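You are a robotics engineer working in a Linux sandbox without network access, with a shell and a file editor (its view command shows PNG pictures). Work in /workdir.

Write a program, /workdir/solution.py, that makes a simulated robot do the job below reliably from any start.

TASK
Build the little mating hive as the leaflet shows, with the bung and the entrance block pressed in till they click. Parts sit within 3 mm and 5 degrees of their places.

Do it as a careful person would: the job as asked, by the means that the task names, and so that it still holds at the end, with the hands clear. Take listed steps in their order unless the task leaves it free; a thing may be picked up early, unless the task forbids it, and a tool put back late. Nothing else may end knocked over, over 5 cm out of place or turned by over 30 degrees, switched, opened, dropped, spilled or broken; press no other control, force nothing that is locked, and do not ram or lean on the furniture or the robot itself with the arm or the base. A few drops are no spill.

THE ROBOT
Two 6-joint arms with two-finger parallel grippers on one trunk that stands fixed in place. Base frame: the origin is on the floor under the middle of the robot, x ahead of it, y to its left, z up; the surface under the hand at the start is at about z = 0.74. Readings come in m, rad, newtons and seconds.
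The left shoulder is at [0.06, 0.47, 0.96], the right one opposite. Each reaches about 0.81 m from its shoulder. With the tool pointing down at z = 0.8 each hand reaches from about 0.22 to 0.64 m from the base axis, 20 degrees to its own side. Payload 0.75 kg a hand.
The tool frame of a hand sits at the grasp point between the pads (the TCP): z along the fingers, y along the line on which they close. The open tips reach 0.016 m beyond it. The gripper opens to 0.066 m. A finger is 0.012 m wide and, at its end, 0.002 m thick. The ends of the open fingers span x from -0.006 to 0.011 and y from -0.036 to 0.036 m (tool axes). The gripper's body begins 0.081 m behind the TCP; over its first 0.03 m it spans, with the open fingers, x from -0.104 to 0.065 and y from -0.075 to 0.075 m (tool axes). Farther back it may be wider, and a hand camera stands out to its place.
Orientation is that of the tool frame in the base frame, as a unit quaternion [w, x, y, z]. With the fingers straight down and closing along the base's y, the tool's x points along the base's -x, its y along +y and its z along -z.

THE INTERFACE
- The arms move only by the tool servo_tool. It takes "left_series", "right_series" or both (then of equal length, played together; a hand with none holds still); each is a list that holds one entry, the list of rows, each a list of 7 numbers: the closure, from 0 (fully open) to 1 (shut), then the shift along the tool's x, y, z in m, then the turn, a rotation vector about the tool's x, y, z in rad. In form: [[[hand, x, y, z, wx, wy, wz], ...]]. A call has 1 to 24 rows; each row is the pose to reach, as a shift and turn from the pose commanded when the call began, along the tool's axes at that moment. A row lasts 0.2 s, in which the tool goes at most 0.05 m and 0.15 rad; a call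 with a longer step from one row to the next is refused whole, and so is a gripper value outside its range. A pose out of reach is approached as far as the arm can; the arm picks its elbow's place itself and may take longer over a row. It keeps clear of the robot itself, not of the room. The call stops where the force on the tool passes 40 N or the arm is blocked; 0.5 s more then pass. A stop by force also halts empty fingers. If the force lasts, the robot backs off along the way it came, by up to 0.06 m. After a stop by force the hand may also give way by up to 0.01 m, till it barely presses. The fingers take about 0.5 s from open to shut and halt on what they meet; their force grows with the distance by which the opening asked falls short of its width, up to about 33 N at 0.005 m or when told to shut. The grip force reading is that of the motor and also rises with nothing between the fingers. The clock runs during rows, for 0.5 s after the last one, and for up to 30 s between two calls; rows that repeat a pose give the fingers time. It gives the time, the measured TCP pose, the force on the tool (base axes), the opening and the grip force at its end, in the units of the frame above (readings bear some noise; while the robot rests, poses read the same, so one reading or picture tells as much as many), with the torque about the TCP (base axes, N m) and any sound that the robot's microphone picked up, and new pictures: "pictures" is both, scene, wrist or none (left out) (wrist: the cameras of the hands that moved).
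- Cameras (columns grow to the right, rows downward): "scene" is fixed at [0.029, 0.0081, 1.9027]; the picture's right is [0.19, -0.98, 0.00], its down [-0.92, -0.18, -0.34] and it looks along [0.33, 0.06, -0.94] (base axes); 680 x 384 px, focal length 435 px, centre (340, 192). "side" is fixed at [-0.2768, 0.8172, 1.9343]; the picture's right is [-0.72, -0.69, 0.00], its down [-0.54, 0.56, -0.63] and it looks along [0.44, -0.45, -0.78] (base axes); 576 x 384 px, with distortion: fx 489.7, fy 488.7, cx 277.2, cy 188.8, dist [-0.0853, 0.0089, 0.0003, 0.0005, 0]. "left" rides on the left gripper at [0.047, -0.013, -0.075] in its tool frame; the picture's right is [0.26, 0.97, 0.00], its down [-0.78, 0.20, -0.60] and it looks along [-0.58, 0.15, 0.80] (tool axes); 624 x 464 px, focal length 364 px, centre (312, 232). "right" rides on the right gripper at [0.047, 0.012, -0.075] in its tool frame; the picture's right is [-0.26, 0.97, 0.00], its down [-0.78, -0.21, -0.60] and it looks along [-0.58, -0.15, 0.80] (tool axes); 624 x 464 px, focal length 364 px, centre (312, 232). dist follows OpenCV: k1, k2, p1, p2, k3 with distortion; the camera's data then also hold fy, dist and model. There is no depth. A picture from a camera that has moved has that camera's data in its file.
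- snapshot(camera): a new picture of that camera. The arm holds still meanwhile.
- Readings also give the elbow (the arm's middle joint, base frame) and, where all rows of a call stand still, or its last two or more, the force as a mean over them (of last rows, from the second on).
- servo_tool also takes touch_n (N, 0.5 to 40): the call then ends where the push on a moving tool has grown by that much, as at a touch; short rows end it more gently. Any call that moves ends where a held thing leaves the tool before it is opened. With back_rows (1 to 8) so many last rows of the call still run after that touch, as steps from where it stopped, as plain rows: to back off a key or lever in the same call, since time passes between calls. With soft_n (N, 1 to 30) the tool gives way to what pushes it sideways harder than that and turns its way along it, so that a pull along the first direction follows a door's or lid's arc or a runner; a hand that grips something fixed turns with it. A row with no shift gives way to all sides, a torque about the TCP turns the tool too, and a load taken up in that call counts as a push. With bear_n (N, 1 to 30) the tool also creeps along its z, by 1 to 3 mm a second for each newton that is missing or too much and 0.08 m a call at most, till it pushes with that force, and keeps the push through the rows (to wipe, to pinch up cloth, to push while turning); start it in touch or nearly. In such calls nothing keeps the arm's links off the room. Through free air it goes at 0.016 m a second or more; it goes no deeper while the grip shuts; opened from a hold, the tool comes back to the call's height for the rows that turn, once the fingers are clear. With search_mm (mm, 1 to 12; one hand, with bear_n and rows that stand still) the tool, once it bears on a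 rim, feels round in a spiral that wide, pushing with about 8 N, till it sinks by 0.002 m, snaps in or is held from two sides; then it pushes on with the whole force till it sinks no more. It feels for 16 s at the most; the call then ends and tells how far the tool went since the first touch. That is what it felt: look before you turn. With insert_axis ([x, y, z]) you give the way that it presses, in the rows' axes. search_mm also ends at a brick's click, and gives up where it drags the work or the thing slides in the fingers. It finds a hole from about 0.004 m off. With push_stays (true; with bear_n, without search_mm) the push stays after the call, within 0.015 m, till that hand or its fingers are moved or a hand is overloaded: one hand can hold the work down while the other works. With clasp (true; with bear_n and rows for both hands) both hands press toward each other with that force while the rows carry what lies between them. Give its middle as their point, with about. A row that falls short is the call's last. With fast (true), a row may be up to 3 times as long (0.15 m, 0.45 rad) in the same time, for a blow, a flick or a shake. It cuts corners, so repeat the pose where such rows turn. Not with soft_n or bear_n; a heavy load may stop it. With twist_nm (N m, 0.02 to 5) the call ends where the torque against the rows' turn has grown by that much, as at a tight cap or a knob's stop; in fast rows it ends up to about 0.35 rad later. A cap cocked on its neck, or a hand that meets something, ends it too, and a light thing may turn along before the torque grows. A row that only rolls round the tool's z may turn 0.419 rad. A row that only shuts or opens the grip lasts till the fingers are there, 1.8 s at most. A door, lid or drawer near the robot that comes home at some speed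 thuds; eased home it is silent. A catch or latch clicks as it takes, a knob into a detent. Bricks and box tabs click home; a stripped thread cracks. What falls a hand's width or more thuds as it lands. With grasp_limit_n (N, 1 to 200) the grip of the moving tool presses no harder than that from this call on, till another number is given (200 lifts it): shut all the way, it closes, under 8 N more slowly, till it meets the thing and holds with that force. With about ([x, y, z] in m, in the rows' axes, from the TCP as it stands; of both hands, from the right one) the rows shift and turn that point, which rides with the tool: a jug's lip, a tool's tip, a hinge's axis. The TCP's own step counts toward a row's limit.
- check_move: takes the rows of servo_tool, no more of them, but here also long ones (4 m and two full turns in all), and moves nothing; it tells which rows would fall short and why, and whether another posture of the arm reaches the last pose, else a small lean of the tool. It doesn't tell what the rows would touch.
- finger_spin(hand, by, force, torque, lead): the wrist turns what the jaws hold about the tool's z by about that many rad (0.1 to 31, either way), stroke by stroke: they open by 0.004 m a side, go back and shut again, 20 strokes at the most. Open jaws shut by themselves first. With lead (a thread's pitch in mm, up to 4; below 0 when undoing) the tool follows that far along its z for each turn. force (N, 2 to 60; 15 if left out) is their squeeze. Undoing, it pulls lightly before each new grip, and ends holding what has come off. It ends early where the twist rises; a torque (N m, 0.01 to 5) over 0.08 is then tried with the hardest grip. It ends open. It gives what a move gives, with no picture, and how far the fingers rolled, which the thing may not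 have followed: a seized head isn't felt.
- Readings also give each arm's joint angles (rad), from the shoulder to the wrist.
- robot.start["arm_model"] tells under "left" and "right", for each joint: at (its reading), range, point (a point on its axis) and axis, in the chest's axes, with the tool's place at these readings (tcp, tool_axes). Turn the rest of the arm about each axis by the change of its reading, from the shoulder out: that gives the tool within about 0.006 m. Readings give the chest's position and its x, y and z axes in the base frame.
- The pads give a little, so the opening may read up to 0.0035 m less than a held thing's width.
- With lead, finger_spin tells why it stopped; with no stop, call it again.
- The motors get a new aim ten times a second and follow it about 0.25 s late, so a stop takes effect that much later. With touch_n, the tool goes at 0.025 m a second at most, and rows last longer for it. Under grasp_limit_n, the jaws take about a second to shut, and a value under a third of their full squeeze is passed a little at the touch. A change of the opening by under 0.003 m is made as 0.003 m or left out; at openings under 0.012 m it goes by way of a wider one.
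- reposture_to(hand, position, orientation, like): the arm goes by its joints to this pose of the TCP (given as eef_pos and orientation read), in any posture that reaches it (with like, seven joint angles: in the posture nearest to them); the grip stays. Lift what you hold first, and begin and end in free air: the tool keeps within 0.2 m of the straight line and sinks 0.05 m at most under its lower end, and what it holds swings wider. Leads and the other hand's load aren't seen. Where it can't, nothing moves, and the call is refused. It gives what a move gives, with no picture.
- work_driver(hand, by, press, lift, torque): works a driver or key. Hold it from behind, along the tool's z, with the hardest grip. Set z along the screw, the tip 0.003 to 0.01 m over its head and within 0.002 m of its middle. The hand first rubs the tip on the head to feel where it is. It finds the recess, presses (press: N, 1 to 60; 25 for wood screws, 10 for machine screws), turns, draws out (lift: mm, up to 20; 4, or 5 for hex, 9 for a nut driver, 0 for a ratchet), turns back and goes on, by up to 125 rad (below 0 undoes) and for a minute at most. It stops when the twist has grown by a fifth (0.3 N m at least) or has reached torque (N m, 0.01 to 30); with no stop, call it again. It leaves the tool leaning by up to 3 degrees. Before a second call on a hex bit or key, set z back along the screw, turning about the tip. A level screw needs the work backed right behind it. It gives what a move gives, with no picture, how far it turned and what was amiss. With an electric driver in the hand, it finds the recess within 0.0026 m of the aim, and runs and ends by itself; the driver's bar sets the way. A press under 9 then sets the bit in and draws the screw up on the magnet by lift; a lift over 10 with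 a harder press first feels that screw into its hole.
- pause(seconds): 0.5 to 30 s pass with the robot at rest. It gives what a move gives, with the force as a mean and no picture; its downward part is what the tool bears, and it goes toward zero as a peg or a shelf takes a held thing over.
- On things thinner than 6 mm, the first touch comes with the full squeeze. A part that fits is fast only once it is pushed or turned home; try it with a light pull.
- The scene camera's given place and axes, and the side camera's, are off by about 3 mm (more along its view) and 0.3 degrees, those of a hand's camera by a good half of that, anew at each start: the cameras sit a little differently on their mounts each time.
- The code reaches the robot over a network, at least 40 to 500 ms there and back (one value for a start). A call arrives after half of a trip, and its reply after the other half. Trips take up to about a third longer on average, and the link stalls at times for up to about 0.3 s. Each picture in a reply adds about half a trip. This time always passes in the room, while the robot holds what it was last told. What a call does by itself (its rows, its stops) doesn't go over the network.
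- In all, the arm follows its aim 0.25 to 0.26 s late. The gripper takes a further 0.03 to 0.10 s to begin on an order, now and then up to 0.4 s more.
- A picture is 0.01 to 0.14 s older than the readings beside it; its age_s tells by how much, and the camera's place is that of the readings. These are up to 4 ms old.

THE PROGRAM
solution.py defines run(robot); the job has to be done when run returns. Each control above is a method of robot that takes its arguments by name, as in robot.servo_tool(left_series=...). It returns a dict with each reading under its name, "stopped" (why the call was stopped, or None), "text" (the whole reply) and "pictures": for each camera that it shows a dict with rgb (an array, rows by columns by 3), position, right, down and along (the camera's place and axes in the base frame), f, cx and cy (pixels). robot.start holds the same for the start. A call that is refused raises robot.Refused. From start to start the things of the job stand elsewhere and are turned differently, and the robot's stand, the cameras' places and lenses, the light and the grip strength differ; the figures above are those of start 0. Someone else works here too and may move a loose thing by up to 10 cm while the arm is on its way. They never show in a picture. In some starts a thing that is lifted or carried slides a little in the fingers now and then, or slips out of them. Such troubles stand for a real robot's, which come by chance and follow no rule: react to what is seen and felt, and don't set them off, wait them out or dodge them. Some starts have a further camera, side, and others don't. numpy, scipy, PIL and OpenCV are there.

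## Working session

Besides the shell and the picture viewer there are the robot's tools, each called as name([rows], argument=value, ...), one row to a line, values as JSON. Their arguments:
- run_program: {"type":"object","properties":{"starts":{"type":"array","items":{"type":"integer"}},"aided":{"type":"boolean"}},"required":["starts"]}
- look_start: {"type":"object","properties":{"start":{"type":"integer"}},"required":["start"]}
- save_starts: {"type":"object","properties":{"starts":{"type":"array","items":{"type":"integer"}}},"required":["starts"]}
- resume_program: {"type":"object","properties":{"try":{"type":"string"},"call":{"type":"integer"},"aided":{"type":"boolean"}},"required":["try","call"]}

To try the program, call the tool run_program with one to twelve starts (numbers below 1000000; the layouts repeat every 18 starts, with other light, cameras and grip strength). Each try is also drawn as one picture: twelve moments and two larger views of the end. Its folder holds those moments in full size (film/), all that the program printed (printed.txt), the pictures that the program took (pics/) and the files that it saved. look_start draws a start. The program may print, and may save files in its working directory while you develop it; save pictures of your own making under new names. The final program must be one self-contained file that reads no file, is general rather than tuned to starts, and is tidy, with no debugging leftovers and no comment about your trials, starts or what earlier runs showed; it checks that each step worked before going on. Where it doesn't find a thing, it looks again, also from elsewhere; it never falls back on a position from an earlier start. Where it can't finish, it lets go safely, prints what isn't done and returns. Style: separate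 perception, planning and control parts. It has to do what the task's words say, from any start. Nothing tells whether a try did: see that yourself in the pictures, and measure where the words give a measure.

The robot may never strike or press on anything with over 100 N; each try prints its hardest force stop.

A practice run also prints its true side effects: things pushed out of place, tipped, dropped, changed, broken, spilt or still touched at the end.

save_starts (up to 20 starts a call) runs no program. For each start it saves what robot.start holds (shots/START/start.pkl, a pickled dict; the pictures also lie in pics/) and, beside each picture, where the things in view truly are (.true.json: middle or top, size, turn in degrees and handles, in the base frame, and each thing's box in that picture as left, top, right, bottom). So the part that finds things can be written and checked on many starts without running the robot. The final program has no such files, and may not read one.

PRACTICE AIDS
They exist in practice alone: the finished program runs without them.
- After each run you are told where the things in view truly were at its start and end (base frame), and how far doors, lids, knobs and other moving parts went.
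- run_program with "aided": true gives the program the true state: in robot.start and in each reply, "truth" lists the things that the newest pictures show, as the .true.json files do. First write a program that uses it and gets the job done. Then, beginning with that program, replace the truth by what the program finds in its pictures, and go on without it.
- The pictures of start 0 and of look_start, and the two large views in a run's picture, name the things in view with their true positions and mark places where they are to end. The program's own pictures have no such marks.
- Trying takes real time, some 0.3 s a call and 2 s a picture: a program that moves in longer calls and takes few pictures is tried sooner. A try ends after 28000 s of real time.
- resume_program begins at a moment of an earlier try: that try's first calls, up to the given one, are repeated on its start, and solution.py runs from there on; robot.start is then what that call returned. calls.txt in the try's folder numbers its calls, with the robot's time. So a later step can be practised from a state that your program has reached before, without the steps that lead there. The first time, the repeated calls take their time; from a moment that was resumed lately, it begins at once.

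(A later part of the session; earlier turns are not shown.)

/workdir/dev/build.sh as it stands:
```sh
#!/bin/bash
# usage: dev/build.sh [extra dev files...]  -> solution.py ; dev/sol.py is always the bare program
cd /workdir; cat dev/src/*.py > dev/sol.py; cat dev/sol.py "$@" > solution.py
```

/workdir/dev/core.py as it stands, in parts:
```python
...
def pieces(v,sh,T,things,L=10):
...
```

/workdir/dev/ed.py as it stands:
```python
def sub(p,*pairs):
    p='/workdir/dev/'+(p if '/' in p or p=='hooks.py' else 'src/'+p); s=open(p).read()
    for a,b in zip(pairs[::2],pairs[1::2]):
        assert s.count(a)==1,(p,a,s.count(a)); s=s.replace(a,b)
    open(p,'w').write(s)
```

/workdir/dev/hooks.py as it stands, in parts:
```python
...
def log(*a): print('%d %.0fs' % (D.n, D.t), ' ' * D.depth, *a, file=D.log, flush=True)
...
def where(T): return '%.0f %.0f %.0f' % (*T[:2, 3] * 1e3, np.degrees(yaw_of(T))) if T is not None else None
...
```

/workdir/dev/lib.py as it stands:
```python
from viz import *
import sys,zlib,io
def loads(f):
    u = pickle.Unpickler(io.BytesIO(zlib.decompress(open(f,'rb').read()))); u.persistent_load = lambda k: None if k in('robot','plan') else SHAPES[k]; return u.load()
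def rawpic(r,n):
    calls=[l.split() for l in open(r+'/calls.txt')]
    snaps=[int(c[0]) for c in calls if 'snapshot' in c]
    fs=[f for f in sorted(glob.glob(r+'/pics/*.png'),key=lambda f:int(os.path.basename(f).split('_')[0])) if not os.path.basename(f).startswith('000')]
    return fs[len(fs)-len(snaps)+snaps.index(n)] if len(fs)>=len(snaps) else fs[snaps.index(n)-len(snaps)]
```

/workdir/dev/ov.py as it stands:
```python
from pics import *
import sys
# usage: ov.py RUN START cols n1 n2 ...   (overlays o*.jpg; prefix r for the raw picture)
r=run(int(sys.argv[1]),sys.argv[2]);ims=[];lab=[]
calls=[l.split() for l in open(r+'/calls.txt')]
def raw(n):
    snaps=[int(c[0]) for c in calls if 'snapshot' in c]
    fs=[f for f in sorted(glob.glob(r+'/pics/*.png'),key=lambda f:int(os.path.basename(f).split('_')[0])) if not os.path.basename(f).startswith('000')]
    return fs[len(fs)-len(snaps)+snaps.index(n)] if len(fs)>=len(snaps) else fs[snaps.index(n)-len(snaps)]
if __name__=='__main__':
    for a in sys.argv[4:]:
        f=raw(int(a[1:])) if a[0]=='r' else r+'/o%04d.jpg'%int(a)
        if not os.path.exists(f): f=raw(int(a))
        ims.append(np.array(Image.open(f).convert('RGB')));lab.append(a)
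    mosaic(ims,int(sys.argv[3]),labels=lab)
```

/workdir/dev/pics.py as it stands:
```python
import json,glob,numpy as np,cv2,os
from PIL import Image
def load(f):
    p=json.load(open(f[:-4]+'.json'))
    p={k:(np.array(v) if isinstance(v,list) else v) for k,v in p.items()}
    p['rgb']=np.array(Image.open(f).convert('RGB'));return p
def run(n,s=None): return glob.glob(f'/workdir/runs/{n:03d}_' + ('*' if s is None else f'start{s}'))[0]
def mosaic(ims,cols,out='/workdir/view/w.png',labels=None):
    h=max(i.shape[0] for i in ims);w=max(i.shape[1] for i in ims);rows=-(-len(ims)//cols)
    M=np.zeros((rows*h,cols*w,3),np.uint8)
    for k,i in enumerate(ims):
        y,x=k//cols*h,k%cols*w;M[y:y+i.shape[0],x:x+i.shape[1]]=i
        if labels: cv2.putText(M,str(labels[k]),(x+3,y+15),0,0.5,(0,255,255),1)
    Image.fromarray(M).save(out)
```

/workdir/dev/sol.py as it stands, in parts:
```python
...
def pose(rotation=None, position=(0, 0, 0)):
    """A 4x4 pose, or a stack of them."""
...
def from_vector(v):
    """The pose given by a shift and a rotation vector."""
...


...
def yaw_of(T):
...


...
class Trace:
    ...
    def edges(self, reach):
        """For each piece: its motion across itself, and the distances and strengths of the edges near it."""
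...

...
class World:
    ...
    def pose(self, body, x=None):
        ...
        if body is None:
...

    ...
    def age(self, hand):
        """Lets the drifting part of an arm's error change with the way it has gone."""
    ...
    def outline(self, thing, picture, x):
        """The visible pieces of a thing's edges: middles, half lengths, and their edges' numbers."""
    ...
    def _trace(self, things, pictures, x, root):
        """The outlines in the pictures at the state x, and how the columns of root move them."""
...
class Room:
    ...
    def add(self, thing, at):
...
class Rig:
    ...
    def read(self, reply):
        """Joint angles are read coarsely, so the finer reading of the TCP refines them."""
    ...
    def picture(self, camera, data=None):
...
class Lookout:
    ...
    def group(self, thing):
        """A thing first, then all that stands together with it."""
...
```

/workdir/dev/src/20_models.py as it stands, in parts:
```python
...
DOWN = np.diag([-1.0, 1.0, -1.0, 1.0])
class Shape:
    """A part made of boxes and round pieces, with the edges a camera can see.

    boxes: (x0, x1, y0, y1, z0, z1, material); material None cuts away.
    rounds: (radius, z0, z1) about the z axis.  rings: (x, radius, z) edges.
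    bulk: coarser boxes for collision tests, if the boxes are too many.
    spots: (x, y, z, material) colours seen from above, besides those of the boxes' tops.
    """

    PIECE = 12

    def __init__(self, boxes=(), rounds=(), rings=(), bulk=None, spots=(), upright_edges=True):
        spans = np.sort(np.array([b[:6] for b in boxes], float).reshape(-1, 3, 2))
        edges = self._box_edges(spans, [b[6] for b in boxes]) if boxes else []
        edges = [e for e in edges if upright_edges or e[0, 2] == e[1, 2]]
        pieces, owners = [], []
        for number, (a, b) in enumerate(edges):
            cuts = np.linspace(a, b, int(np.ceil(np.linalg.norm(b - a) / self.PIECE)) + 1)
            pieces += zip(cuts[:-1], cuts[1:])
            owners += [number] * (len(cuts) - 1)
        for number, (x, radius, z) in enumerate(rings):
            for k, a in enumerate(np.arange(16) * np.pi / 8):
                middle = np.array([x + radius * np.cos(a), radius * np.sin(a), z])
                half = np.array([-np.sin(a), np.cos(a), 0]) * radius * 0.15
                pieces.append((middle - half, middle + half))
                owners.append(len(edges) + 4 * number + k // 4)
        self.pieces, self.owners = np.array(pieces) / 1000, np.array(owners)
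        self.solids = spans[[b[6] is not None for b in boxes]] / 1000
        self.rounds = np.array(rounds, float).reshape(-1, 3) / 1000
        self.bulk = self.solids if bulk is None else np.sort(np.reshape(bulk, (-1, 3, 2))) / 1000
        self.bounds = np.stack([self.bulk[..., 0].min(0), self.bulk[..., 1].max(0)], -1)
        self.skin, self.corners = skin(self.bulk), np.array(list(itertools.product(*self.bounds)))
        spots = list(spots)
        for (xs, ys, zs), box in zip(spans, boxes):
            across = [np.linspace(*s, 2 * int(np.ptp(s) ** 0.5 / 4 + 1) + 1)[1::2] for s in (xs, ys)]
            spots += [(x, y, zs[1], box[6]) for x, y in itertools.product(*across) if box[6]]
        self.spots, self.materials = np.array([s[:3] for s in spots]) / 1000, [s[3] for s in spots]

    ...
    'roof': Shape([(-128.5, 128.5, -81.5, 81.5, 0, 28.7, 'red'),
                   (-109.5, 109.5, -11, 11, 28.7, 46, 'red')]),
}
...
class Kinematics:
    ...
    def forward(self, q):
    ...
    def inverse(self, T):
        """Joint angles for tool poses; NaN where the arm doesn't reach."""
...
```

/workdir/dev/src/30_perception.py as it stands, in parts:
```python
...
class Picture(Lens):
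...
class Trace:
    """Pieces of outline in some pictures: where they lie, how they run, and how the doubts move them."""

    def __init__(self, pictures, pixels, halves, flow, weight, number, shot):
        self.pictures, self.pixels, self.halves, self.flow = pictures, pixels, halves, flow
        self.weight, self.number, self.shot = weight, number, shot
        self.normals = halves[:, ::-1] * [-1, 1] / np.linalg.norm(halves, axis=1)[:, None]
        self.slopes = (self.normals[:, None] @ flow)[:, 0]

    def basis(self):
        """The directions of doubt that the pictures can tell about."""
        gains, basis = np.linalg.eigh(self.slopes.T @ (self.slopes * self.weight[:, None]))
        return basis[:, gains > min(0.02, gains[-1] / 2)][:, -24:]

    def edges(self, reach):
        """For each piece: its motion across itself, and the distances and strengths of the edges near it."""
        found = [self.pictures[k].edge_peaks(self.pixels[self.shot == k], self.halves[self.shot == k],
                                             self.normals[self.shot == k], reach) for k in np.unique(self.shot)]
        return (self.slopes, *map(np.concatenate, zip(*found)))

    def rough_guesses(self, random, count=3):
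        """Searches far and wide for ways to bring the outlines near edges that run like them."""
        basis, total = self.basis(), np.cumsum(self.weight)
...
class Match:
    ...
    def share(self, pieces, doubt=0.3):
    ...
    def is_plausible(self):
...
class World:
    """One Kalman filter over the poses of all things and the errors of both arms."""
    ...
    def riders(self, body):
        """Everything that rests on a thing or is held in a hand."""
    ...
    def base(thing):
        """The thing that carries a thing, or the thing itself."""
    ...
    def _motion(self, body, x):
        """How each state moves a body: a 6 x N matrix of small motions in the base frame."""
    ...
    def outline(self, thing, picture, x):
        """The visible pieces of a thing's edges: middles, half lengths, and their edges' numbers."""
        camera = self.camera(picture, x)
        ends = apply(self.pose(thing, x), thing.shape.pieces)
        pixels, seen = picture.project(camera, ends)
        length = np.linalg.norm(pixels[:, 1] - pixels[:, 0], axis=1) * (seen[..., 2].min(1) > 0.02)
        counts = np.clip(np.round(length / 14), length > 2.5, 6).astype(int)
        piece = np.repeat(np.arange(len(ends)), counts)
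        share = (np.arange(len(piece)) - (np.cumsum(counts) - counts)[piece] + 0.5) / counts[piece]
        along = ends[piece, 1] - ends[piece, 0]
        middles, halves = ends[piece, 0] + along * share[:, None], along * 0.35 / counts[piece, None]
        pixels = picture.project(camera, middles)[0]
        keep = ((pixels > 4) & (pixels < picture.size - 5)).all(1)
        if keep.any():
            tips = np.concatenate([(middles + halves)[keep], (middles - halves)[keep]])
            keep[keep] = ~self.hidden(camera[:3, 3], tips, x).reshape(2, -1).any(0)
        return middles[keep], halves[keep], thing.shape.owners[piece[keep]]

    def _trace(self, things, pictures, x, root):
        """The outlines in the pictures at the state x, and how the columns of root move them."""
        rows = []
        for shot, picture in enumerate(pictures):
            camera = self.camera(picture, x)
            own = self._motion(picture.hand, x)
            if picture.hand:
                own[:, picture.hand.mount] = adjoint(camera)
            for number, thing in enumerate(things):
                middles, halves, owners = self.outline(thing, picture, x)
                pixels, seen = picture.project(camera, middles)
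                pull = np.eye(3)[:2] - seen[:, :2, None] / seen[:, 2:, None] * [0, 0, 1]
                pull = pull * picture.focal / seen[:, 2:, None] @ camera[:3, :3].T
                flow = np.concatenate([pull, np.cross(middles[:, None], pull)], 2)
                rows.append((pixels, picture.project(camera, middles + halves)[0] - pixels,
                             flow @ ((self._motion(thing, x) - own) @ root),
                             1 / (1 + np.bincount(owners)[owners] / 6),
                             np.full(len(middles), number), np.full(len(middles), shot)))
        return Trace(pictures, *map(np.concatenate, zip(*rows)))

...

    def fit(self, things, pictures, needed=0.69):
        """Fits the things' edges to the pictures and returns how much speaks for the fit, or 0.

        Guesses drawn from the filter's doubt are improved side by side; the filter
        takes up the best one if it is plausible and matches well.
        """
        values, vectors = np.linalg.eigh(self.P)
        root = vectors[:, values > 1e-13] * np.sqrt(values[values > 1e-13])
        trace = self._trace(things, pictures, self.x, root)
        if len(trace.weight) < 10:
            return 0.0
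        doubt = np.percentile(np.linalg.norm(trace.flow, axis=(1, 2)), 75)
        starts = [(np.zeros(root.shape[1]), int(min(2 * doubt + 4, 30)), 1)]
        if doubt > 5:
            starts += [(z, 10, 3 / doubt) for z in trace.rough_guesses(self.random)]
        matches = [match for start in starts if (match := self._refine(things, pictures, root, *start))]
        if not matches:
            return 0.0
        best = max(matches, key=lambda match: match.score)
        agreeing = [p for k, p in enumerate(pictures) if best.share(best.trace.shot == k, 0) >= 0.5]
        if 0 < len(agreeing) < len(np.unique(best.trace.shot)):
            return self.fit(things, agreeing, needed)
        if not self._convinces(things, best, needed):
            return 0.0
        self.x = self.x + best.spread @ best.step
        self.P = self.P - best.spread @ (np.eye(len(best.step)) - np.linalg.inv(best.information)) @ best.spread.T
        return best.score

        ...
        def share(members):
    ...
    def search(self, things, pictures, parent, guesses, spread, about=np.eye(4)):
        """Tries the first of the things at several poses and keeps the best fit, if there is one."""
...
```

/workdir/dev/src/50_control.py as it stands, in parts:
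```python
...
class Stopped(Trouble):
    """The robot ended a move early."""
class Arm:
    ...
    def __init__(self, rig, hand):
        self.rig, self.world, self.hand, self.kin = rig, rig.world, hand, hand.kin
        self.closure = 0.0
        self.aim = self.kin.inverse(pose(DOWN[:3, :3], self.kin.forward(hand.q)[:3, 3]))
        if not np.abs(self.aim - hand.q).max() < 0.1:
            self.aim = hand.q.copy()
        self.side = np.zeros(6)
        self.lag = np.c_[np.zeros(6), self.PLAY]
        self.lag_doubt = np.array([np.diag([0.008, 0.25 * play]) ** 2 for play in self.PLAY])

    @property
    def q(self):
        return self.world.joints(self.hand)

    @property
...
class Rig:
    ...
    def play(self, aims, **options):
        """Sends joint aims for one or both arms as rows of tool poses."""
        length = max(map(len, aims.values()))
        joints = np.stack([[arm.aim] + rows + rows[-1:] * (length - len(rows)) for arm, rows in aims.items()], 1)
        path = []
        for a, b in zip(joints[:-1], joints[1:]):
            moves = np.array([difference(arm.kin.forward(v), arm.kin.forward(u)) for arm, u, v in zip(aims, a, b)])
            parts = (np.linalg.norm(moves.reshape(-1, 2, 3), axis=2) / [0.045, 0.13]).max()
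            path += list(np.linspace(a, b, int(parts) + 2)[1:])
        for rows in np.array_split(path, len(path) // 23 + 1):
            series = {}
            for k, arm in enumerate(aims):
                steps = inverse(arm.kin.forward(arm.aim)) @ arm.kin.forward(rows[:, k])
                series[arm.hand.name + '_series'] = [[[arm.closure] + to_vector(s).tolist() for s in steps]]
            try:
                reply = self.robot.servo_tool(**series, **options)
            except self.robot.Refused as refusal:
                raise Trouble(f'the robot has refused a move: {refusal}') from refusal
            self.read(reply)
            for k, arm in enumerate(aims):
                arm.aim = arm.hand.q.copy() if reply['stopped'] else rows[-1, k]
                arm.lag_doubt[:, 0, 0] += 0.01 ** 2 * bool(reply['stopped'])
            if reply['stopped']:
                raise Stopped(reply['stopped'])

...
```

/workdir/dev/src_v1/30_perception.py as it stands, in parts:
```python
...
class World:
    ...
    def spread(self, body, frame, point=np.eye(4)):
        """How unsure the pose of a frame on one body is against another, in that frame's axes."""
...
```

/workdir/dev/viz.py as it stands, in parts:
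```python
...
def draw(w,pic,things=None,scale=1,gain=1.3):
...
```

```bash
cd /workdir/dev; python - <<'E'
from ed import sub
sub('30_perception.py',
'''    """Pieces of outline in some pictures: where they lie, how they run, and how the doubts move them."""

    def __init__(self, pictures, pixels, halves, flow, weight, number, shot):
        self.pictures, self.pixels, self.halves, self.flow = pictures, pixels, halves, flow
        self.weight, self.number, self.shot = weight, number, shot
        self.normals = halves[:, ::-1] * [-1, 1] / np.linalg.norm(halves, axis=1)[:, None]
        self.slopes = (self.normals[:, None] @ flow)[:, 0]
''','''    """Pieces of outline in some pictures: where they lie, how they run, and how the doubts move them.

    Distances across a piece count in grains: a pixel, or the width of a bevel if that shows larger.
    """

    BEVEL = 0.0006

    def __init__(self, pictures, pixels, halves, flow, scale, weight, number, shot):
        self.pictures, self.pixels, self.halves, self.flow = pictures, pixels, halves, flow
        self.weight, self.number, self.shot = weight, number, shot
        self.grain = np.maximum(self.BEVEL * scale, 1)
        self.normals = halves[:, ::-1] * [-1, 1] * (self.grain / np.linalg.norm(halves, axis=1))[:, None]
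        self.slopes = (self.normals[:, None] @ flow)[:, 0] / self.grain[:, None] ** 2
''',
'''                             flow @ ((self._motion(thing, x) - own) @ root),
''','''                             flow @ ((self._motion(thing, x) - own) @ root), picture.focal / seen[:, 2],
''',
'''np.percentile(np.linalg.norm(trace.flow, axis=(1, 2)), 75)''','''np.percentile(np.linalg.norm(trace.flow, axis=(1, 2)) / trace.grain, 75)''')
E
./build.sh; cat > t_gr.py <<'E'
from lib import *
import re,copy
res=[]
def conv(w,things,m,needed):
    sh=lambda mem:m.share(np.array([t in mem for t in things])[m.trace.number])
    res.append((sh(things),max(sh(things[:1]),sh(things[:1]+w.riders(things[0]))),m.is_plausible()));return False
World._convinces=conv
def cam(r,n): return re.search(r'_(left|right|scene)\.png',rawpic(r,n)).group(1)
cases=[]
for s in (12,2,33,26,6):
    r=rundir(25,s)
    for l in open(r+'/log.txt'):
        m=re.match(r'(\d+) \d+s +FAIL (.*?) \[([\d, ]+)\] ([\d.]+)',l)
        if m and os.path.exists(r+'/w%04d.pkl'%int(m[3].split(',')[0])) and float(m[4])>.55 and not(s==6 and int(m[1])>1030) and m[2]!='holder': cases.append((r,'w%04d.pkl'%int(m[3].split(',')[0]),m[2],eval('['+m[3]+']')))
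    L=open(r+'/log.txt').read().split('\n')
    for i,l in enumerate(L):
        m=re.match(r'(\d+) \d+s +fit (.*?) \[([\d, ]+)\]',l)
        if m and 'DONE' in L[i+1] and m[2] in('back wall','feeder','frame 2','crown','roof') and s in (2,33,12): cases.append((r,'ck%04d.pkl'%int(m[1]),m[2],eval('['+m[3]+']')))
seen=set();C=[]
for c in cases:
    if (c[0],c[1]) not in seen and os.path.exists(c[0]+'/'+c[1]): seen.add((c[0],c[1]));C.append(c)
rng=np.random.default_rng(0);B=[float(a) for a in sys.argv[1:]];tot={b:([],[]) for b in B}
for r,f,name,ns in C:
    w=loads(r+'/'+f); w=w[1].world if isinstance(w,tuple) else w
    pics=[Picture(load(rawpic(r,n)),w.hands[cam(r,n)]) for n in ns];t=w[name];base=w.base(t)
    g=[t] if isinstance(t.parent,Hand) else [t]+[o for o in [base]+w.riders(base) if o is not t]
    mv=t if isinstance(t.parent,Hand) else base; L0=mv.local
    offs=[from_vector(np.r_[.018*np.cos(a),.018*np.sin(a),0,0,0,b]) for a,b in zip(rng.uniform(0,7,4),rng.normal(0,.15,4))]
    out=[]
    for b in B:
        Trace.BEVEL=b;mv.local=L0;res.clear();w.fit(g,pics);p=res[-1] if res else (0,0,0);neg=[]
        for o in offs:
            mv.local=L0@o;res.clear();w.fit(g,pics);neg.append(max(res[-1][:2]) if res and res[-1][2] else 0)
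        out.append('%.2f/%.2f %s'%(p[0],p[1],np.round(np.sort(neg)[-2:]*100).astype(int)));tot[b][0].append(max(p[:2]));tot[b][1].extend(neg)
    print(r[-7:],f[:6],name,*out,sep=' | ')
for b in B: print(b,'pos',np.percentile(tot[b][0],[0,10,25,50])*100,'neg',np.percentile(tot[b][1],[50,75,90,95])*100)
E
time python t_gr.py 0 0.0006 0.0009
```

```text
start12 | w0031. | feeder | 0.61/0.61 [18 22] | 0.88/0.88 [36 40] | 0.94/0.94 [41 45]
start12 | w0034. | feeder | 0.59/0.59 [13 15] | 0.86/0.86 [21 24] | 0.90/0.90 [28 28]
start12 | w0039. | feeder | 0.66/0.66 [13 22] | 0.89/0.89 [27 27] | 0.95/0.95 [38 38]
start12 | w0263. | front wall | 0.96/0.93 [23 27] | 0.97/0.93 [33 43] | 0.98/0.95 [45 52]
start12 | w0325. | floor | 0.61/0.76 [16 17] | 0.72/0.88 [32 33] | 0.91/0.93 [44 49]
start12 | w0459. | frame 1 | 0.66/0.67 [21 23] | 0.74/0.80 [24 28] | 0.83/0.86 [47 47]
start12 | w0523. | frame 2 | 0.65/0.60 [17 18] | 0.71/0.67 [22 24] | 0.81/0.80 [30 32]
start12 | w0532. | frame 2 | 0.68/0.67 [15 26] | 0.74/0.74 [21 34] | 0.82/0.82 [29 51]
start12 | w0558. | frame 2 | 0.67/0.68 [18 23] | 0.74/0.74 [24 27] | 0.82/0.84 [34 41]
start12 | w0565. | frame 2 | 0.65/0.62 [19 21] | 0.72/0.70 [27 28] | 0.82/0.82 [30 40]
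start12 | w0591. | frame 2 | 0.67/0.66 [23 25] | 0.72/0.72 [23 29] | 0.82/0.81 [31 42]
start12 | w0598. | frame 2 | 0.65/0.63 [22 25] | 0.71/0.68 [27 29] | 0.79/0.77 [31 37]
start12 | ck0174 | back wall | 0.90/0.92 [22 27] | 0.91/0.94 [24 29] | 0.92/0.96 [29 33]
start12 | ck0390 | feeder | 0.86/0.79 [18 21] | 0.90/0.88 [25 26] | 0.93/0.91 [30 30]
_start2 | w0564. | frame 3 | 0.68/0.68 [23 29] | 0.79/0.79 [32 46] | 0.87/0.87 [42 53]
_start2 | w0568. | frame 3 | 0.61/0.61 [32 34] | 0.73/0.73 [39 51] | 0.76/0.76 [50 63]
_start2 | w0628. | frame 4 | 0.68/0.68 [50 81] | 0.83/0.83 [58 83] | 0.89/0.89 [64 84]
_start2 | w0766. | roof | 0.67/0.67 [20 31] | 0.74/0.74 [27 34] | 0.79/0.79 [35 42]
_start2 | w0771. | roof | 0.69/0.69 [21 58] | 0.74/0.74 [21 60] | 0.71/0.71 [24 59]
_start2 | w0780. | roof | 0.62/0.62 [19 22] | 0.82/0.82 [35 52] | 0.94/0.94 [48 66]
_start2 | ck0149 | back wall | 0.90/0.95 [24 29] | 0.91/0.99 [34 41] | 0.92/0.95 [46 52]
_start2 | ck0364 | feeder | 0.89/0.79 [19 19] | 0.90/0.80 [22 22] | 0.93/0.86 [28 29]
_start2 | ck0549 | frame 2 | 0.85/0.85 [21 23] | 0.86/0.87 [24 27] | 0.90/0.93 [30 34]
_start2 | ck0718 | crown | 0.86/0.77 [25 27] | 0.87/0.79 [27 29] | 0.89/0.82 [30 36]
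start33 | w0786. | roof | 0.63/0.63 [28 68] | 0.68/0.68 [30 73] | 0.76/0.76 [45 84]
start33 | w0793. | roof | 0.63/0.63 [20 22] | 0.67/0.67 [26 34] | 0.85/0.85 [30 41]
start33 | ck0180 | back wall | 0.92/0.90 [20 23] | 0.94/0.95 [31 35] | 0.94/0.97 [33 43]
start33 | ck0369 | feeder | 0.86/0.79 [18 20] | 0.88/0.81 [23 23] | 0.92/0.90 [30 32]
start33 | ck0547 | frame 2 | 0.85/0.83 [20 21] | 0.87/0.86 [23 26] | 0.91/0.88 [29 33]
start33 | ck0733 | crown | 0.84/0.78 [21 22] | 0.85/0.78 [22 23] | 0.87/0.82 [24 25]
_start6 | w0031. | feeder | 0.56/0.56 [12 14] | 0.68/0.68 [27 28] | 0.65/0.65 [33 36]
0.0 pos [56.4 61.1 65.1 67.7] neg [18.7 22.3 26.5 30.5]
0.0006 pos [67.1 70.7 73.7 83.2] neg [24.  29.6 35.9 45.8]
0.0009 pos [64.9 75.9 81.8 88.9] neg [31.1 40.6 47.9 53.2]
real	1m31.134s
user	2m33.560s
sys	0m0.686s
```

```bash
cd /workdir/dev; sed -i 's/BEVEL = 0.0006/BEVEL = 0.0008/; s/needed=0.69/needed=0.66/' src/30_perception.py; ./build.sh; python ov.py 25 33 2 784 786 791 793
```

```text
(no output)
```

View /workdir/view/w.png

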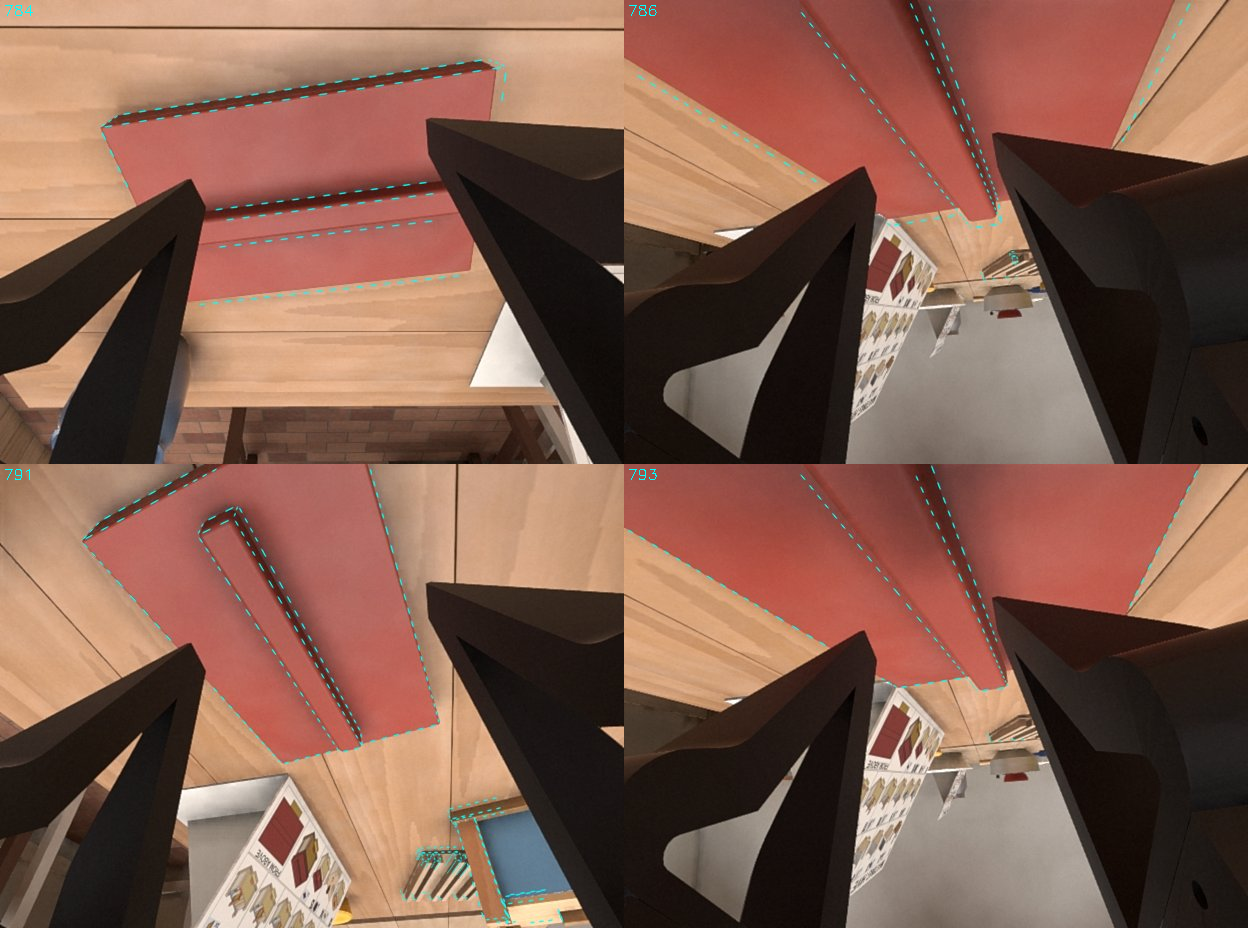

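```bash
cd /workdir/dev; cat >> lib.py <<'E'
import re
def camof(r,n): return re.search(r'_(left|right|scene)\.png',rawpic(r,n)).group(1)
def at_call(w,r,n):
    """sets the hands as they were at picture n and returns the picture"""
    rec=[c for c in pickle.load(open(r+'/rec.pkl','rb')) if c['n']<n and 'left_q' in c][-1]
    for h in w.hands.values(): h.q=rec[h.name+'_q'];h.opening=rec[h.name+'_width']
    h=w.hands.get(camof(r,n))
    if h: w.age(h)
    return Picture(load(rawpic(r,n)),h)
def world_at(r,n): 
    w=loads(r+'/%s.pkl'%n); return w[1].world if isinstance(w,tuple) else w
E
cat > t1.py <<'E'
from lib import *
_r=World._refine
def ref(w,things,p,root,z,reach,sc):
    m=_r(w,things,p,root,z,reach,sc)
    if m: print('  cand reach',reach,'share %.2f score %.1f chi %.1f'%(m.share(m.trace.weight>0),m.score,m.step@m.step),(m.spread@m.step)[things[0].states]*1e3)
    return m
World._refine=ref
r=rundir(25,33);ims=[]
for b in (0,.0008):
  for seed in range(2):
    Trace.BEVEL=b;w=world_at(r,'ck0781');w.random=np.random.default_rng(seed);p=at_call(w,r,784);t=w['roof'];print(w.pose(t)[:3,3]*1e3,np.sqrt(np.diag(w.P)[t.states])*1e3)
    print(w.fit([t],[p]),w.pose(t)[:3,3]*1e3,np.degrees(yaw_of(w.pose(t))))
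  ims.append(draw(w,p,[t],1.5,1))
mosaic(ims,2)
E
python t1.py
```

```text
[ 611. -304.  740.] [ 5.   5.   0.2  1.   1.  40. ]
  cand reach 30 share 0.69 score 13.0 chi 9.1 [ 0.7 -9.5 -0.1 -0.3 -0.  -7.7]
  cand reach 10 share 0.69 score 13.0 chi 9.1 [ 0.7 -9.5 -0.1 -0.3 -0.  -7.7]
12.995685506250434 [ 620.2 -301.8  739.9] 98.65900212551095
[ 611. -304.  740.] [ 5.   5.   0.2  1.   1.  40. ]
  cand reach 30 share 0.71 score 14.4 chi 9.2 [ 0.7 -9.4 -0.1 -0.3 -0.  -7.7]
  cand reach 10 share 0.69 score 12.7 chi 9.0 [ 0.8 -9.5 -0.1 -0.3 -0.  -7.9]
14.428630014003678 [ 620.2 -301.8  739.9] 98.65731088733986
[ 611. -304.  740.] [ 5.   5.   0.2  1.   1.  40. ]
  cand reach 26 share 0.71 score 14.2 chi 9.3 [ 0.7 -9.3 -0.1 -0.3 -0.  -7.6]
  cand reach 10 share 0.72 score 14.9 chi 9.4 [ 0.6 -9.3 -0.1 -0.3 -0.  -7.6]
14.941907216996967 [ 620.1 -301.9  739.9] 98.66557664974388
[ 611. -304.  740.] [ 5.   5.   0.2  1.   1.  40. ]
  cand reach 26 share 0.70 score 13.8 chi 9.2 [ 0.6 -9.3 -0.1 -0.3 -0.  -7.6]
  cand reach 10 share 0.71 score 14.2 chi 9.3 [ 0.6 -9.3 -0.1 -0.3 -0.  -7.6]
14.198433148961868 [ 620.1 -301.9  739.9] 98.66546803224922
```

View /workdir/view/w.png

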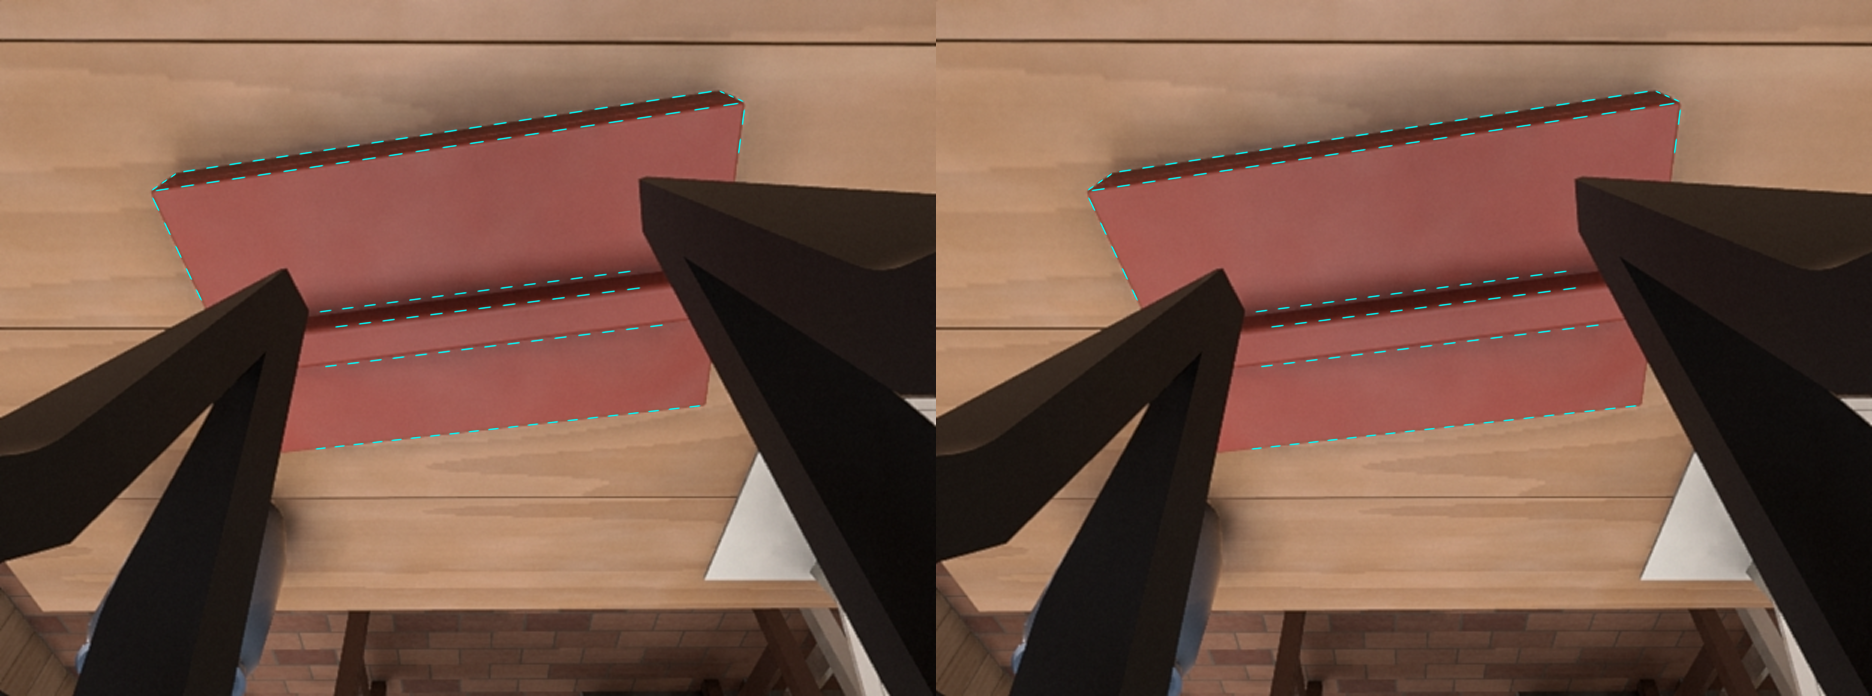

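```bash
cd /workdir/dev; cat > t1.py <<'E'
from lib import *
r=rundir(25,33)
for seed in range(14):
    w=world_at(r,'ck0781');w.random=np.random.default_rng(seed);p=at_call(w,r,784);t=w['roof']
    print('%.1f'%w.fit([t],[p]),w.pose(t)[:2,3]*1e3,end='; ')
print()
w=world_at(r,'w0786');t=w['roof'];print(w.pose(t)[:2,3]*1e3,np.degrees(yaw_of(w.pose(t))))
for n in (784,786,791,793):
    w=world_at(r,'ck0781');t=w['roof']
    for k in (784,791,n)[(n==784)*2:]:
        p=at_call(w,r,k);s=w.fit([t],[p],.3)
    root=np.eye(len(w.x))[:,:1]*1e-9
    tr=w._trace([t],[p],w.x,root);_,wh,st=tr.edges(4);own=w.outline(t,p,w.x)[2]
    print(n,'%.1f'%s,w.pose(t)[:2,3]*1e3)
    for o in np.unique(own):
        k=own==o;E=t.shape.pieces[t.shape.owners==o];b=st[k].argmax(1)
        if k.sum()>3:print('   ',E[0,0]*1e3,E[-1,1]*1e3,k.sum(),'off %.1f str %.2f'%(np.median(wh[k][np.arange(k.sum()),b]),np.median(st[k].max(1))))
E
python t1.py
```

```text
14.9 [ 620.1 -301.9]; 14.2 [ 620.1 -301.9]; 14.3 [ 620.2 -301.8]; 14.3 [ 620.1 -301.9]; 14.2 [ 620.1 -301.9]; 14.6 [ 620.1 -301.9]; 13.9 [ 620.1 -301.9]; 13.7 [ 620.1 -301.9]; 14.1 [ 620.1 -301.9]; 14.1 [ 620.1 -301.9]; 15.0 [ 620.1 -301.9]; 14.2 [ 620.1 -301.9]; 14.8 [ 620.1 -301.9]; 14.2 [ 620.1 -301.9]; 
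[ 616.2 -299.6] 98.63215950490535
784 14.2 [ 620.1 -301.9]
    [-128.5  -81.5   28.7] [128.5 -81.5  28.7] 20 off 0.2 str 0.98
    [-109.5  -11.    46. ] [109.5 -11.   46. ] 15 off -2.7 str 0.95
    [-109.5   11.    28.7] [109.5  11.   28.7] 14 off 2.3 str 0.95
    [-109.5   11.    46. ] [109.5  11.   46. ] 13 off 1.9 str 0.97
    [-128.5   81.5    0. ] [128.5  81.5   0. ] 22 off 0.1 str 0.99
    [-128.5   81.5   28.7] [128.5  81.5  28.7] 22 off 0.2 str 0.98
    [-128.5  -81.5   28.7] [-128.5   81.5   28.7] 5 off -0.1 str 0.98
786 16.9 [ 620.9 -300.6]
    [-128.5  -81.5   28.7] [128.5 -81.5  28.7] 17 off -0.2 str 0.99
    [-109.5  -11.    46. ] [109.5 -11.   46. ] 24 off -2.6 str 0.88
    [-109.5   11.    28.7] [109.5  11.   28.7] 19 off 0.6 str 0.93
    [-109.5   11.    46. ] [109.5  11.   46. ] 21 off -0.3 str 0.96
    [-128.5   81.5   28.7] [128.5  81.5  28.7] 11 off -0.1 str 0.99
    [128.5 -81.5  28.7] [128.5  81.5  28.7] 5 off -0.1 str 0.97
791 20.5 [ 619.8 -301.3]
    [-128.5  -81.5   28.7] [128.5 -81.5  28.7] 20 off -0.1 str 0.98
    [-109.5  -11.    46. ] [109.5 -11.   46. ] 21 off -2.9 str 0.92
    [-109.5   11.    28.7] [109.5  11.   28.7] 21 off 1.9 str 0.94
    [-109.5   11.    46. ] [109.5  11.   46. ] 21 off 0.6 str 0.96
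    [-128.5   81.5   28.7] [128.5  81.5  28.7] 22 off -0.6 str 0.98
    [-128.5  -81.5    0. ] [-128.5   81.5    0. ] 6 off -0.1 str 0.98
    [-128.5  -81.5   28.7] [-128.5   81.5   28.7] 10 off 0.2 str 0.98
    [128.5 -81.5  28.7] [128.5  81.5  28.7] 11 off 0.1 str 0.98
793 16.6 [ 620.9 -300.6]
    [-128.5  -81.5   28.7] [128.5 -81.5  28.7] 19 off -0.2 str 0.99
    [-109.5  -11.    46. ] [109.5 -11.   46. ] 25 off -2.6 str 0.89
    [-109.5   11.    28.7] [109.5  11.   28.7] 15 off 0.5 str 0.96
    [-109.5   11.    46. ] [109.5  11.   46. ] 22 off -0.5 str 0.96
    [-128.5   81.5   28.7] [128.5  81.5  28.7] 11 off -0.1 str 0.99
    [128.5 -81.5  28.7] [128.5  81.5  28.7] 5 off 0.0 str 0.98
```

```bash
cd /workdir/dev; cat > t1.py <<'E'
from lib import *
r=rundir(25,33)
w=world_at(r,'w0786');t=w['roof'];w.hands['right'].q_seen=None;p=at_call(w,r,784);a=draw(w,p,[t],1.5,1)
root=np.eye(len(w.x))[:,:1]*1e-9
tr=w._trace([t],[p],w.x,root);_,wh,st=tr.edges(8);own=w.outline(t,p,w.x)[2]
for o in np.unique(own):
    k=own==o;E=t.shape.pieces[t.shape.owners==o];b=(st[k]*np.exp(-wh[k]**2/30)).argmax(1);i=np.arange(k.sum())
    if k.sum()>3:print('   ',E[0,0]*1e3,E[-1,1]*1e3,k.sum(),'off %.1f str %.2f'%(np.median(wh[k][i,b]),np.median(st[k][i,b])))
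mosaic([a,p.rgb[150:330,150:500].repeat(3,0).repeat(3,1)],2)
E
python t1.py; grep -E "^78[2-4] " ../runs/025_start33/log.txt
```

```text
    [-128.5  -81.5   28.7] [128.5 -81.5  28.7] 19 off -0.9 str 0.98
    [-109.5  -11.    46. ] [109.5 -11.   46. ] 14 off -0.8 str 0.89
    [-109.5   11.    28.7] [109.5  11.   28.7] 14 off 2.9 str 0.95
    [-109.5   11.    46. ] [109.5  11.   46. ] 13 off 2.3 str 0.97
    [-128.5   81.5    0. ] [128.5  81.5   0. ] 22 off 2.4 str 0.99
    [-128.5   81.5   28.7] [128.5  81.5  28.7] 22 off 2.4 str 0.99
    [-128.5  -81.5   28.7] [-128.5   81.5   28.7] 5 off -1.5 str 0.98
782 1202s   glance 
782 1202s   sight roof right
784 1210s    fit roof [784] 0.71 chi 4/6 ro0.71x117 
784 1210s   pick right roof
```

View /workdir/view/w.png

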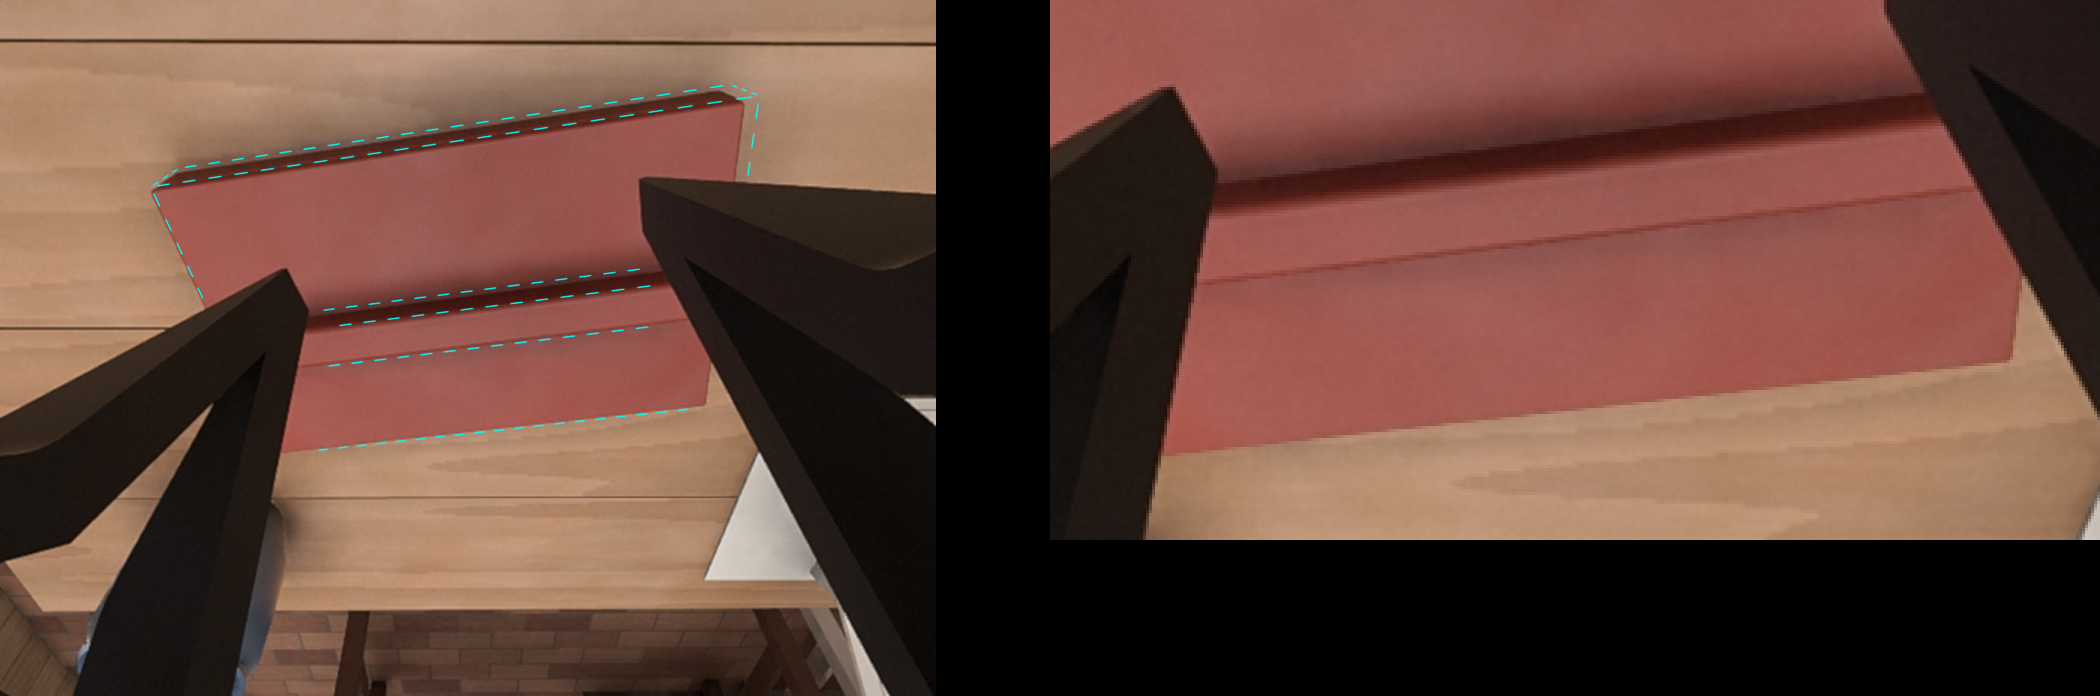

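```bash
cd /workdir/dev; python - <<'E'
from ed import sub
sub('20_models.py',
'''    spots: (x, y, z, material) colours seen from above, besides those of the boxes' tops.
''','''    spots: (x, y, z, material) colours seen from above, besides those of the boxes' tops.
    blunt: (x, y) half sizes within which the edges are rounded and count for less.
''',
'''spots=(), upright_edges=True):''','''spots=(), blunt=(0, 0), upright_edges=True):''',
'''        self.solids = spans''','''        self.sharpness = np.where((np.abs(pieces)[..., :2] < blunt).all((1, 2)), 0.25, 1)
        self.solids = spans''',
'''                   (-109.5, 109.5, -11, 11, 28.7, 46, 'red')]),''',
'''                   (-109, 109, -10.2, 10.2, 28.7, 45.5, 'red')], blunt=(110, 11)),''')
sub('30_perception.py',
'''middles, half lengths, and their edges' numbers."""''','''middles, half lengths, and weights."""''',
'''        return middles[keep], halves[keep], thing.shape.owners[piece[keep]]
''','''        owners, sharpness = thing.shape.owners[piece[keep]], thing.shape.sharpness[piece[keep]]
        return middles[keep], halves[keep], sharpness / (1 + np.bincount(owners)[owners] / 6)
''',
'''middles, halves, owners = self.outline''','''middles, halves, weights = self.outline''',
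'''                             1 / (1 + np.bincount(owners)[owners] / 6),
                             np.full(len(middles), number)''','''                             weights, np.full(len(middles), number)''')

sub('50_control.py',
'''        self.closure = 0.0
        self.aim = self.kin.inverse(pose(DOWN[:3, :3], self.kin.forward(hand.q)[:3, 3]))
        if not np.abs(self.aim - hand.q).max() < 0.1:
            self.aim = hand.q.copy()
        self.side = np.zeros(6)
        self.lag = np.c_[np.zeros(6), self.PLAY]
        self.lag_doubt = np.array([np.diag([0.008, 0.25 * play]) ** 2 for play in self.PLAY])
''','''        self.closure = 0.0
        self.start_afresh()
        upright = self.kin.inverse(pose(DOWN[:3, :3], self.kin.forward(hand.q)[:3, 3]))
        if np.abs(upright - hand.q).max() < 0.1:
            self.aim = upright

    def start_afresh(self):
        """Takes the arm to be aimed at where it is, as it is after a stop."""
        self.aim, self.side = self.hand.q.copy(), np.zeros(6)
        self.lag = np.c_[np.zeros(6), self.PLAY]
        self.lag_doubt = np.array([np.diag([0.008, 0.25 * play]) ** 2 for play in self.PLAY])
''',
'''            for k, arm in enumerate(aims):
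                arm.aim = arm.hand.q.copy() if reply['stopped'] else rows[-1, k]
                arm.lag_doubt[:, 0, 0] += 0.01 ** 2 * bool(reply['stopped'])
            if reply['stopped']:
                raise Stopped(reply['stopped'])
''','''            halted = False
            for k, arm in enumerate(aims):
                arm.aim = rows[-1, k]
                if reply['stopped'] or f'{arm.hand.name} hand out of reach' in reply['text']:
                    arm.start_afresh()
                    halted = True
            if halted:
                raise Stopped(reply['stopped'] or 'a move has fallen short')
''')
E
cat ../runs/02[3-5]*/log.txt | grep -o "!! .*" | sed 's/[0-9.]\+/N/g' | cut -c1-170 | sort | uniq -c | sort -rn | head -20; python - <<'E'
import pickle
rec=pickle.load(open('/workdir/runs/025_start6/rec.pkl','rb'))
import numpy as np
for c in rec:
    if 974<=c['n']<=986: print(c['n'],c['moved'],c['left_eef_pos'],c['right_eef_pos'],c['left_elbow'],c['right_elbow'],[k for k in c if 'left' not in k and 'right' not in k])
E
```

```text
    263 !! ['stops so far: N, the hardest at N N']
     14 !! ['heard: snap']
      9 !! ['stops so far: N, the hardest at N N', 'stopped in row N (left hand): the force on the tool passed its limit at N N (the readings are from after the stop); the comman
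      3 !! MOVED rack N N -N -> N N -N
      2 !! ['stopped in row N (left hand): the held thing left the tool; the commanded pose is now the measured one'] ('left', [N, N, N], [-N, N, -N], N)
      2 !! ['left hand out of reach, approached as far as the arm can: row N (row N: the arm would meet the other arm; short by N m and N rad)']
      1 !! ['stopped in row N (left hand): the held thing left the tool; the commanded pose is now the measured one'] ('right', [N, -N, N], [N, -N, N], N)
      1 !! ['stopped in row N (left hand): the held thing left the tool; the commanded pose is now the measured one'] ('left', [N, N, N], [N, -N, N], N)
      1 !! ['stopped in row N (left hand): the held thing left the tool; the commanded pose is now the measured one'] ('left', [N, N, N], [-N, N, N], N)
      1 !! MOVED holder N -N -N -> N -N -N
      1 !! MOVED floor N N -N -> N N -N
975 ['right'] [0.3052, -0.04, 0.8017] [0.3526, 0.0087, 1.1031] [0.177, 0.2381, 1.1211] [0.1029, -0.38, 1.2488] ['stopped', 'time', 'chest position', 'chest axes', 'n', 'opts', 'moved']
976 ['left'] [0.3053, -0.0402, 0.8022] [0.3526, 0.0086, 1.1032] [0.1759, 0.2379, 1.122] [0.1029, -0.38, 1.2488] ['stopped', 'time', 'chest position', 'chest axes', 'n', 'opts', 'moved']
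977 ['left'] [0.3046, -0.0389, 0.8709] [0.3526, 0.0086, 1.1032] [0.1692, 0.2531, 1.1457] [0.1029, -0.38, 1.2488] ['stopped', 'time', 'chest position', 'chest axes', 'n', 'opts', 'moved']
978 ['right'] [0.3049, -0.0394, 0.8718] [0.3526, 0.0086, 1.1032] [0.1692, 0.2531, 1.1457] [0.1029, -0.38, 1.2488] ['stopped', 'time', 'chest position', 'chest axes', 'n', 'opts', 'moved']
979 ['right'] [0.3049, -0.0397, 0.8727] [0.322, -0.0215, 1.1308] [0.1689, 0.2531, 1.1471] [0.082, -0.418, 1.261] ['stopped', 'time', 'chest position', 'chest axes', 'n', 'opts', 'moved']
980 ['left'] [0.3047, -0.0399, 0.8735] [0.3214, -0.0216, 1.1304] [0.1691, 0.2539, 1.1469] [0.082, -0.418, 1.261] ['stopped', 'time', 'chest position', 'chest axes', 'n', 'opts', 'moved']
981 ['left'] [0.3036, -0.0371, 0.8973] [0.3212, -0.0218, 1.1302] [0.1661, 0.259, 1.154] [0.082, -0.418, 1.261] ['stopped', 'time', 'chest position', 'chest axes', 'n', 'opts', 'moved']
982 ['right'] [0.3037, -0.0375, 0.8995] [0.3207, -0.0219, 1.1301] [0.166, 0.2601, 1.155] [0.082, -0.418, 1.261] ['stopped', 'time', 'chest position', 'chest axes', 'n', 'opts', 'moved']
983 ['right'] [0.3036, -0.0376, 0.9] [0.2893, -0.0538, 1.156] [0.166, 0.2599, 1.156] [0.064, -0.458, 1.2659] ['stopped', 'time', 'chest position', 'chest axes', 'n', 'opts', 'moved']
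984 ['left'] [0.3036, -0.0376, 0.9003] [0.289, -0.0543, 1.1557] [0.166, 0.2599, 1.156] [0.064, -0.458, 1.2659] ['stopped', 'time', 'chest position', 'chest axes', 'n', 'opts', 'moved']
985 ['left'] [0.3013, -0.0342, 0.9183] [0.2888, -0.0546, 1.1552] [0.1631, 0.2659, 1.164] [0.064, -0.458, 1.2659] ['stopped', 'time', 'chest position', 'chest axes', 'n', 'opts', 'moved']
986 ['right'] [0.3014, -0.0337, 0.9193] [0.2887, -0.0549, 1.155] [0.1631, 0.267, 1.164] [0.0641, -0.459, 1.2659] ['stopped', 'time', 'chest position', 'chest axes', 'n', 'opts', 'moved']
```

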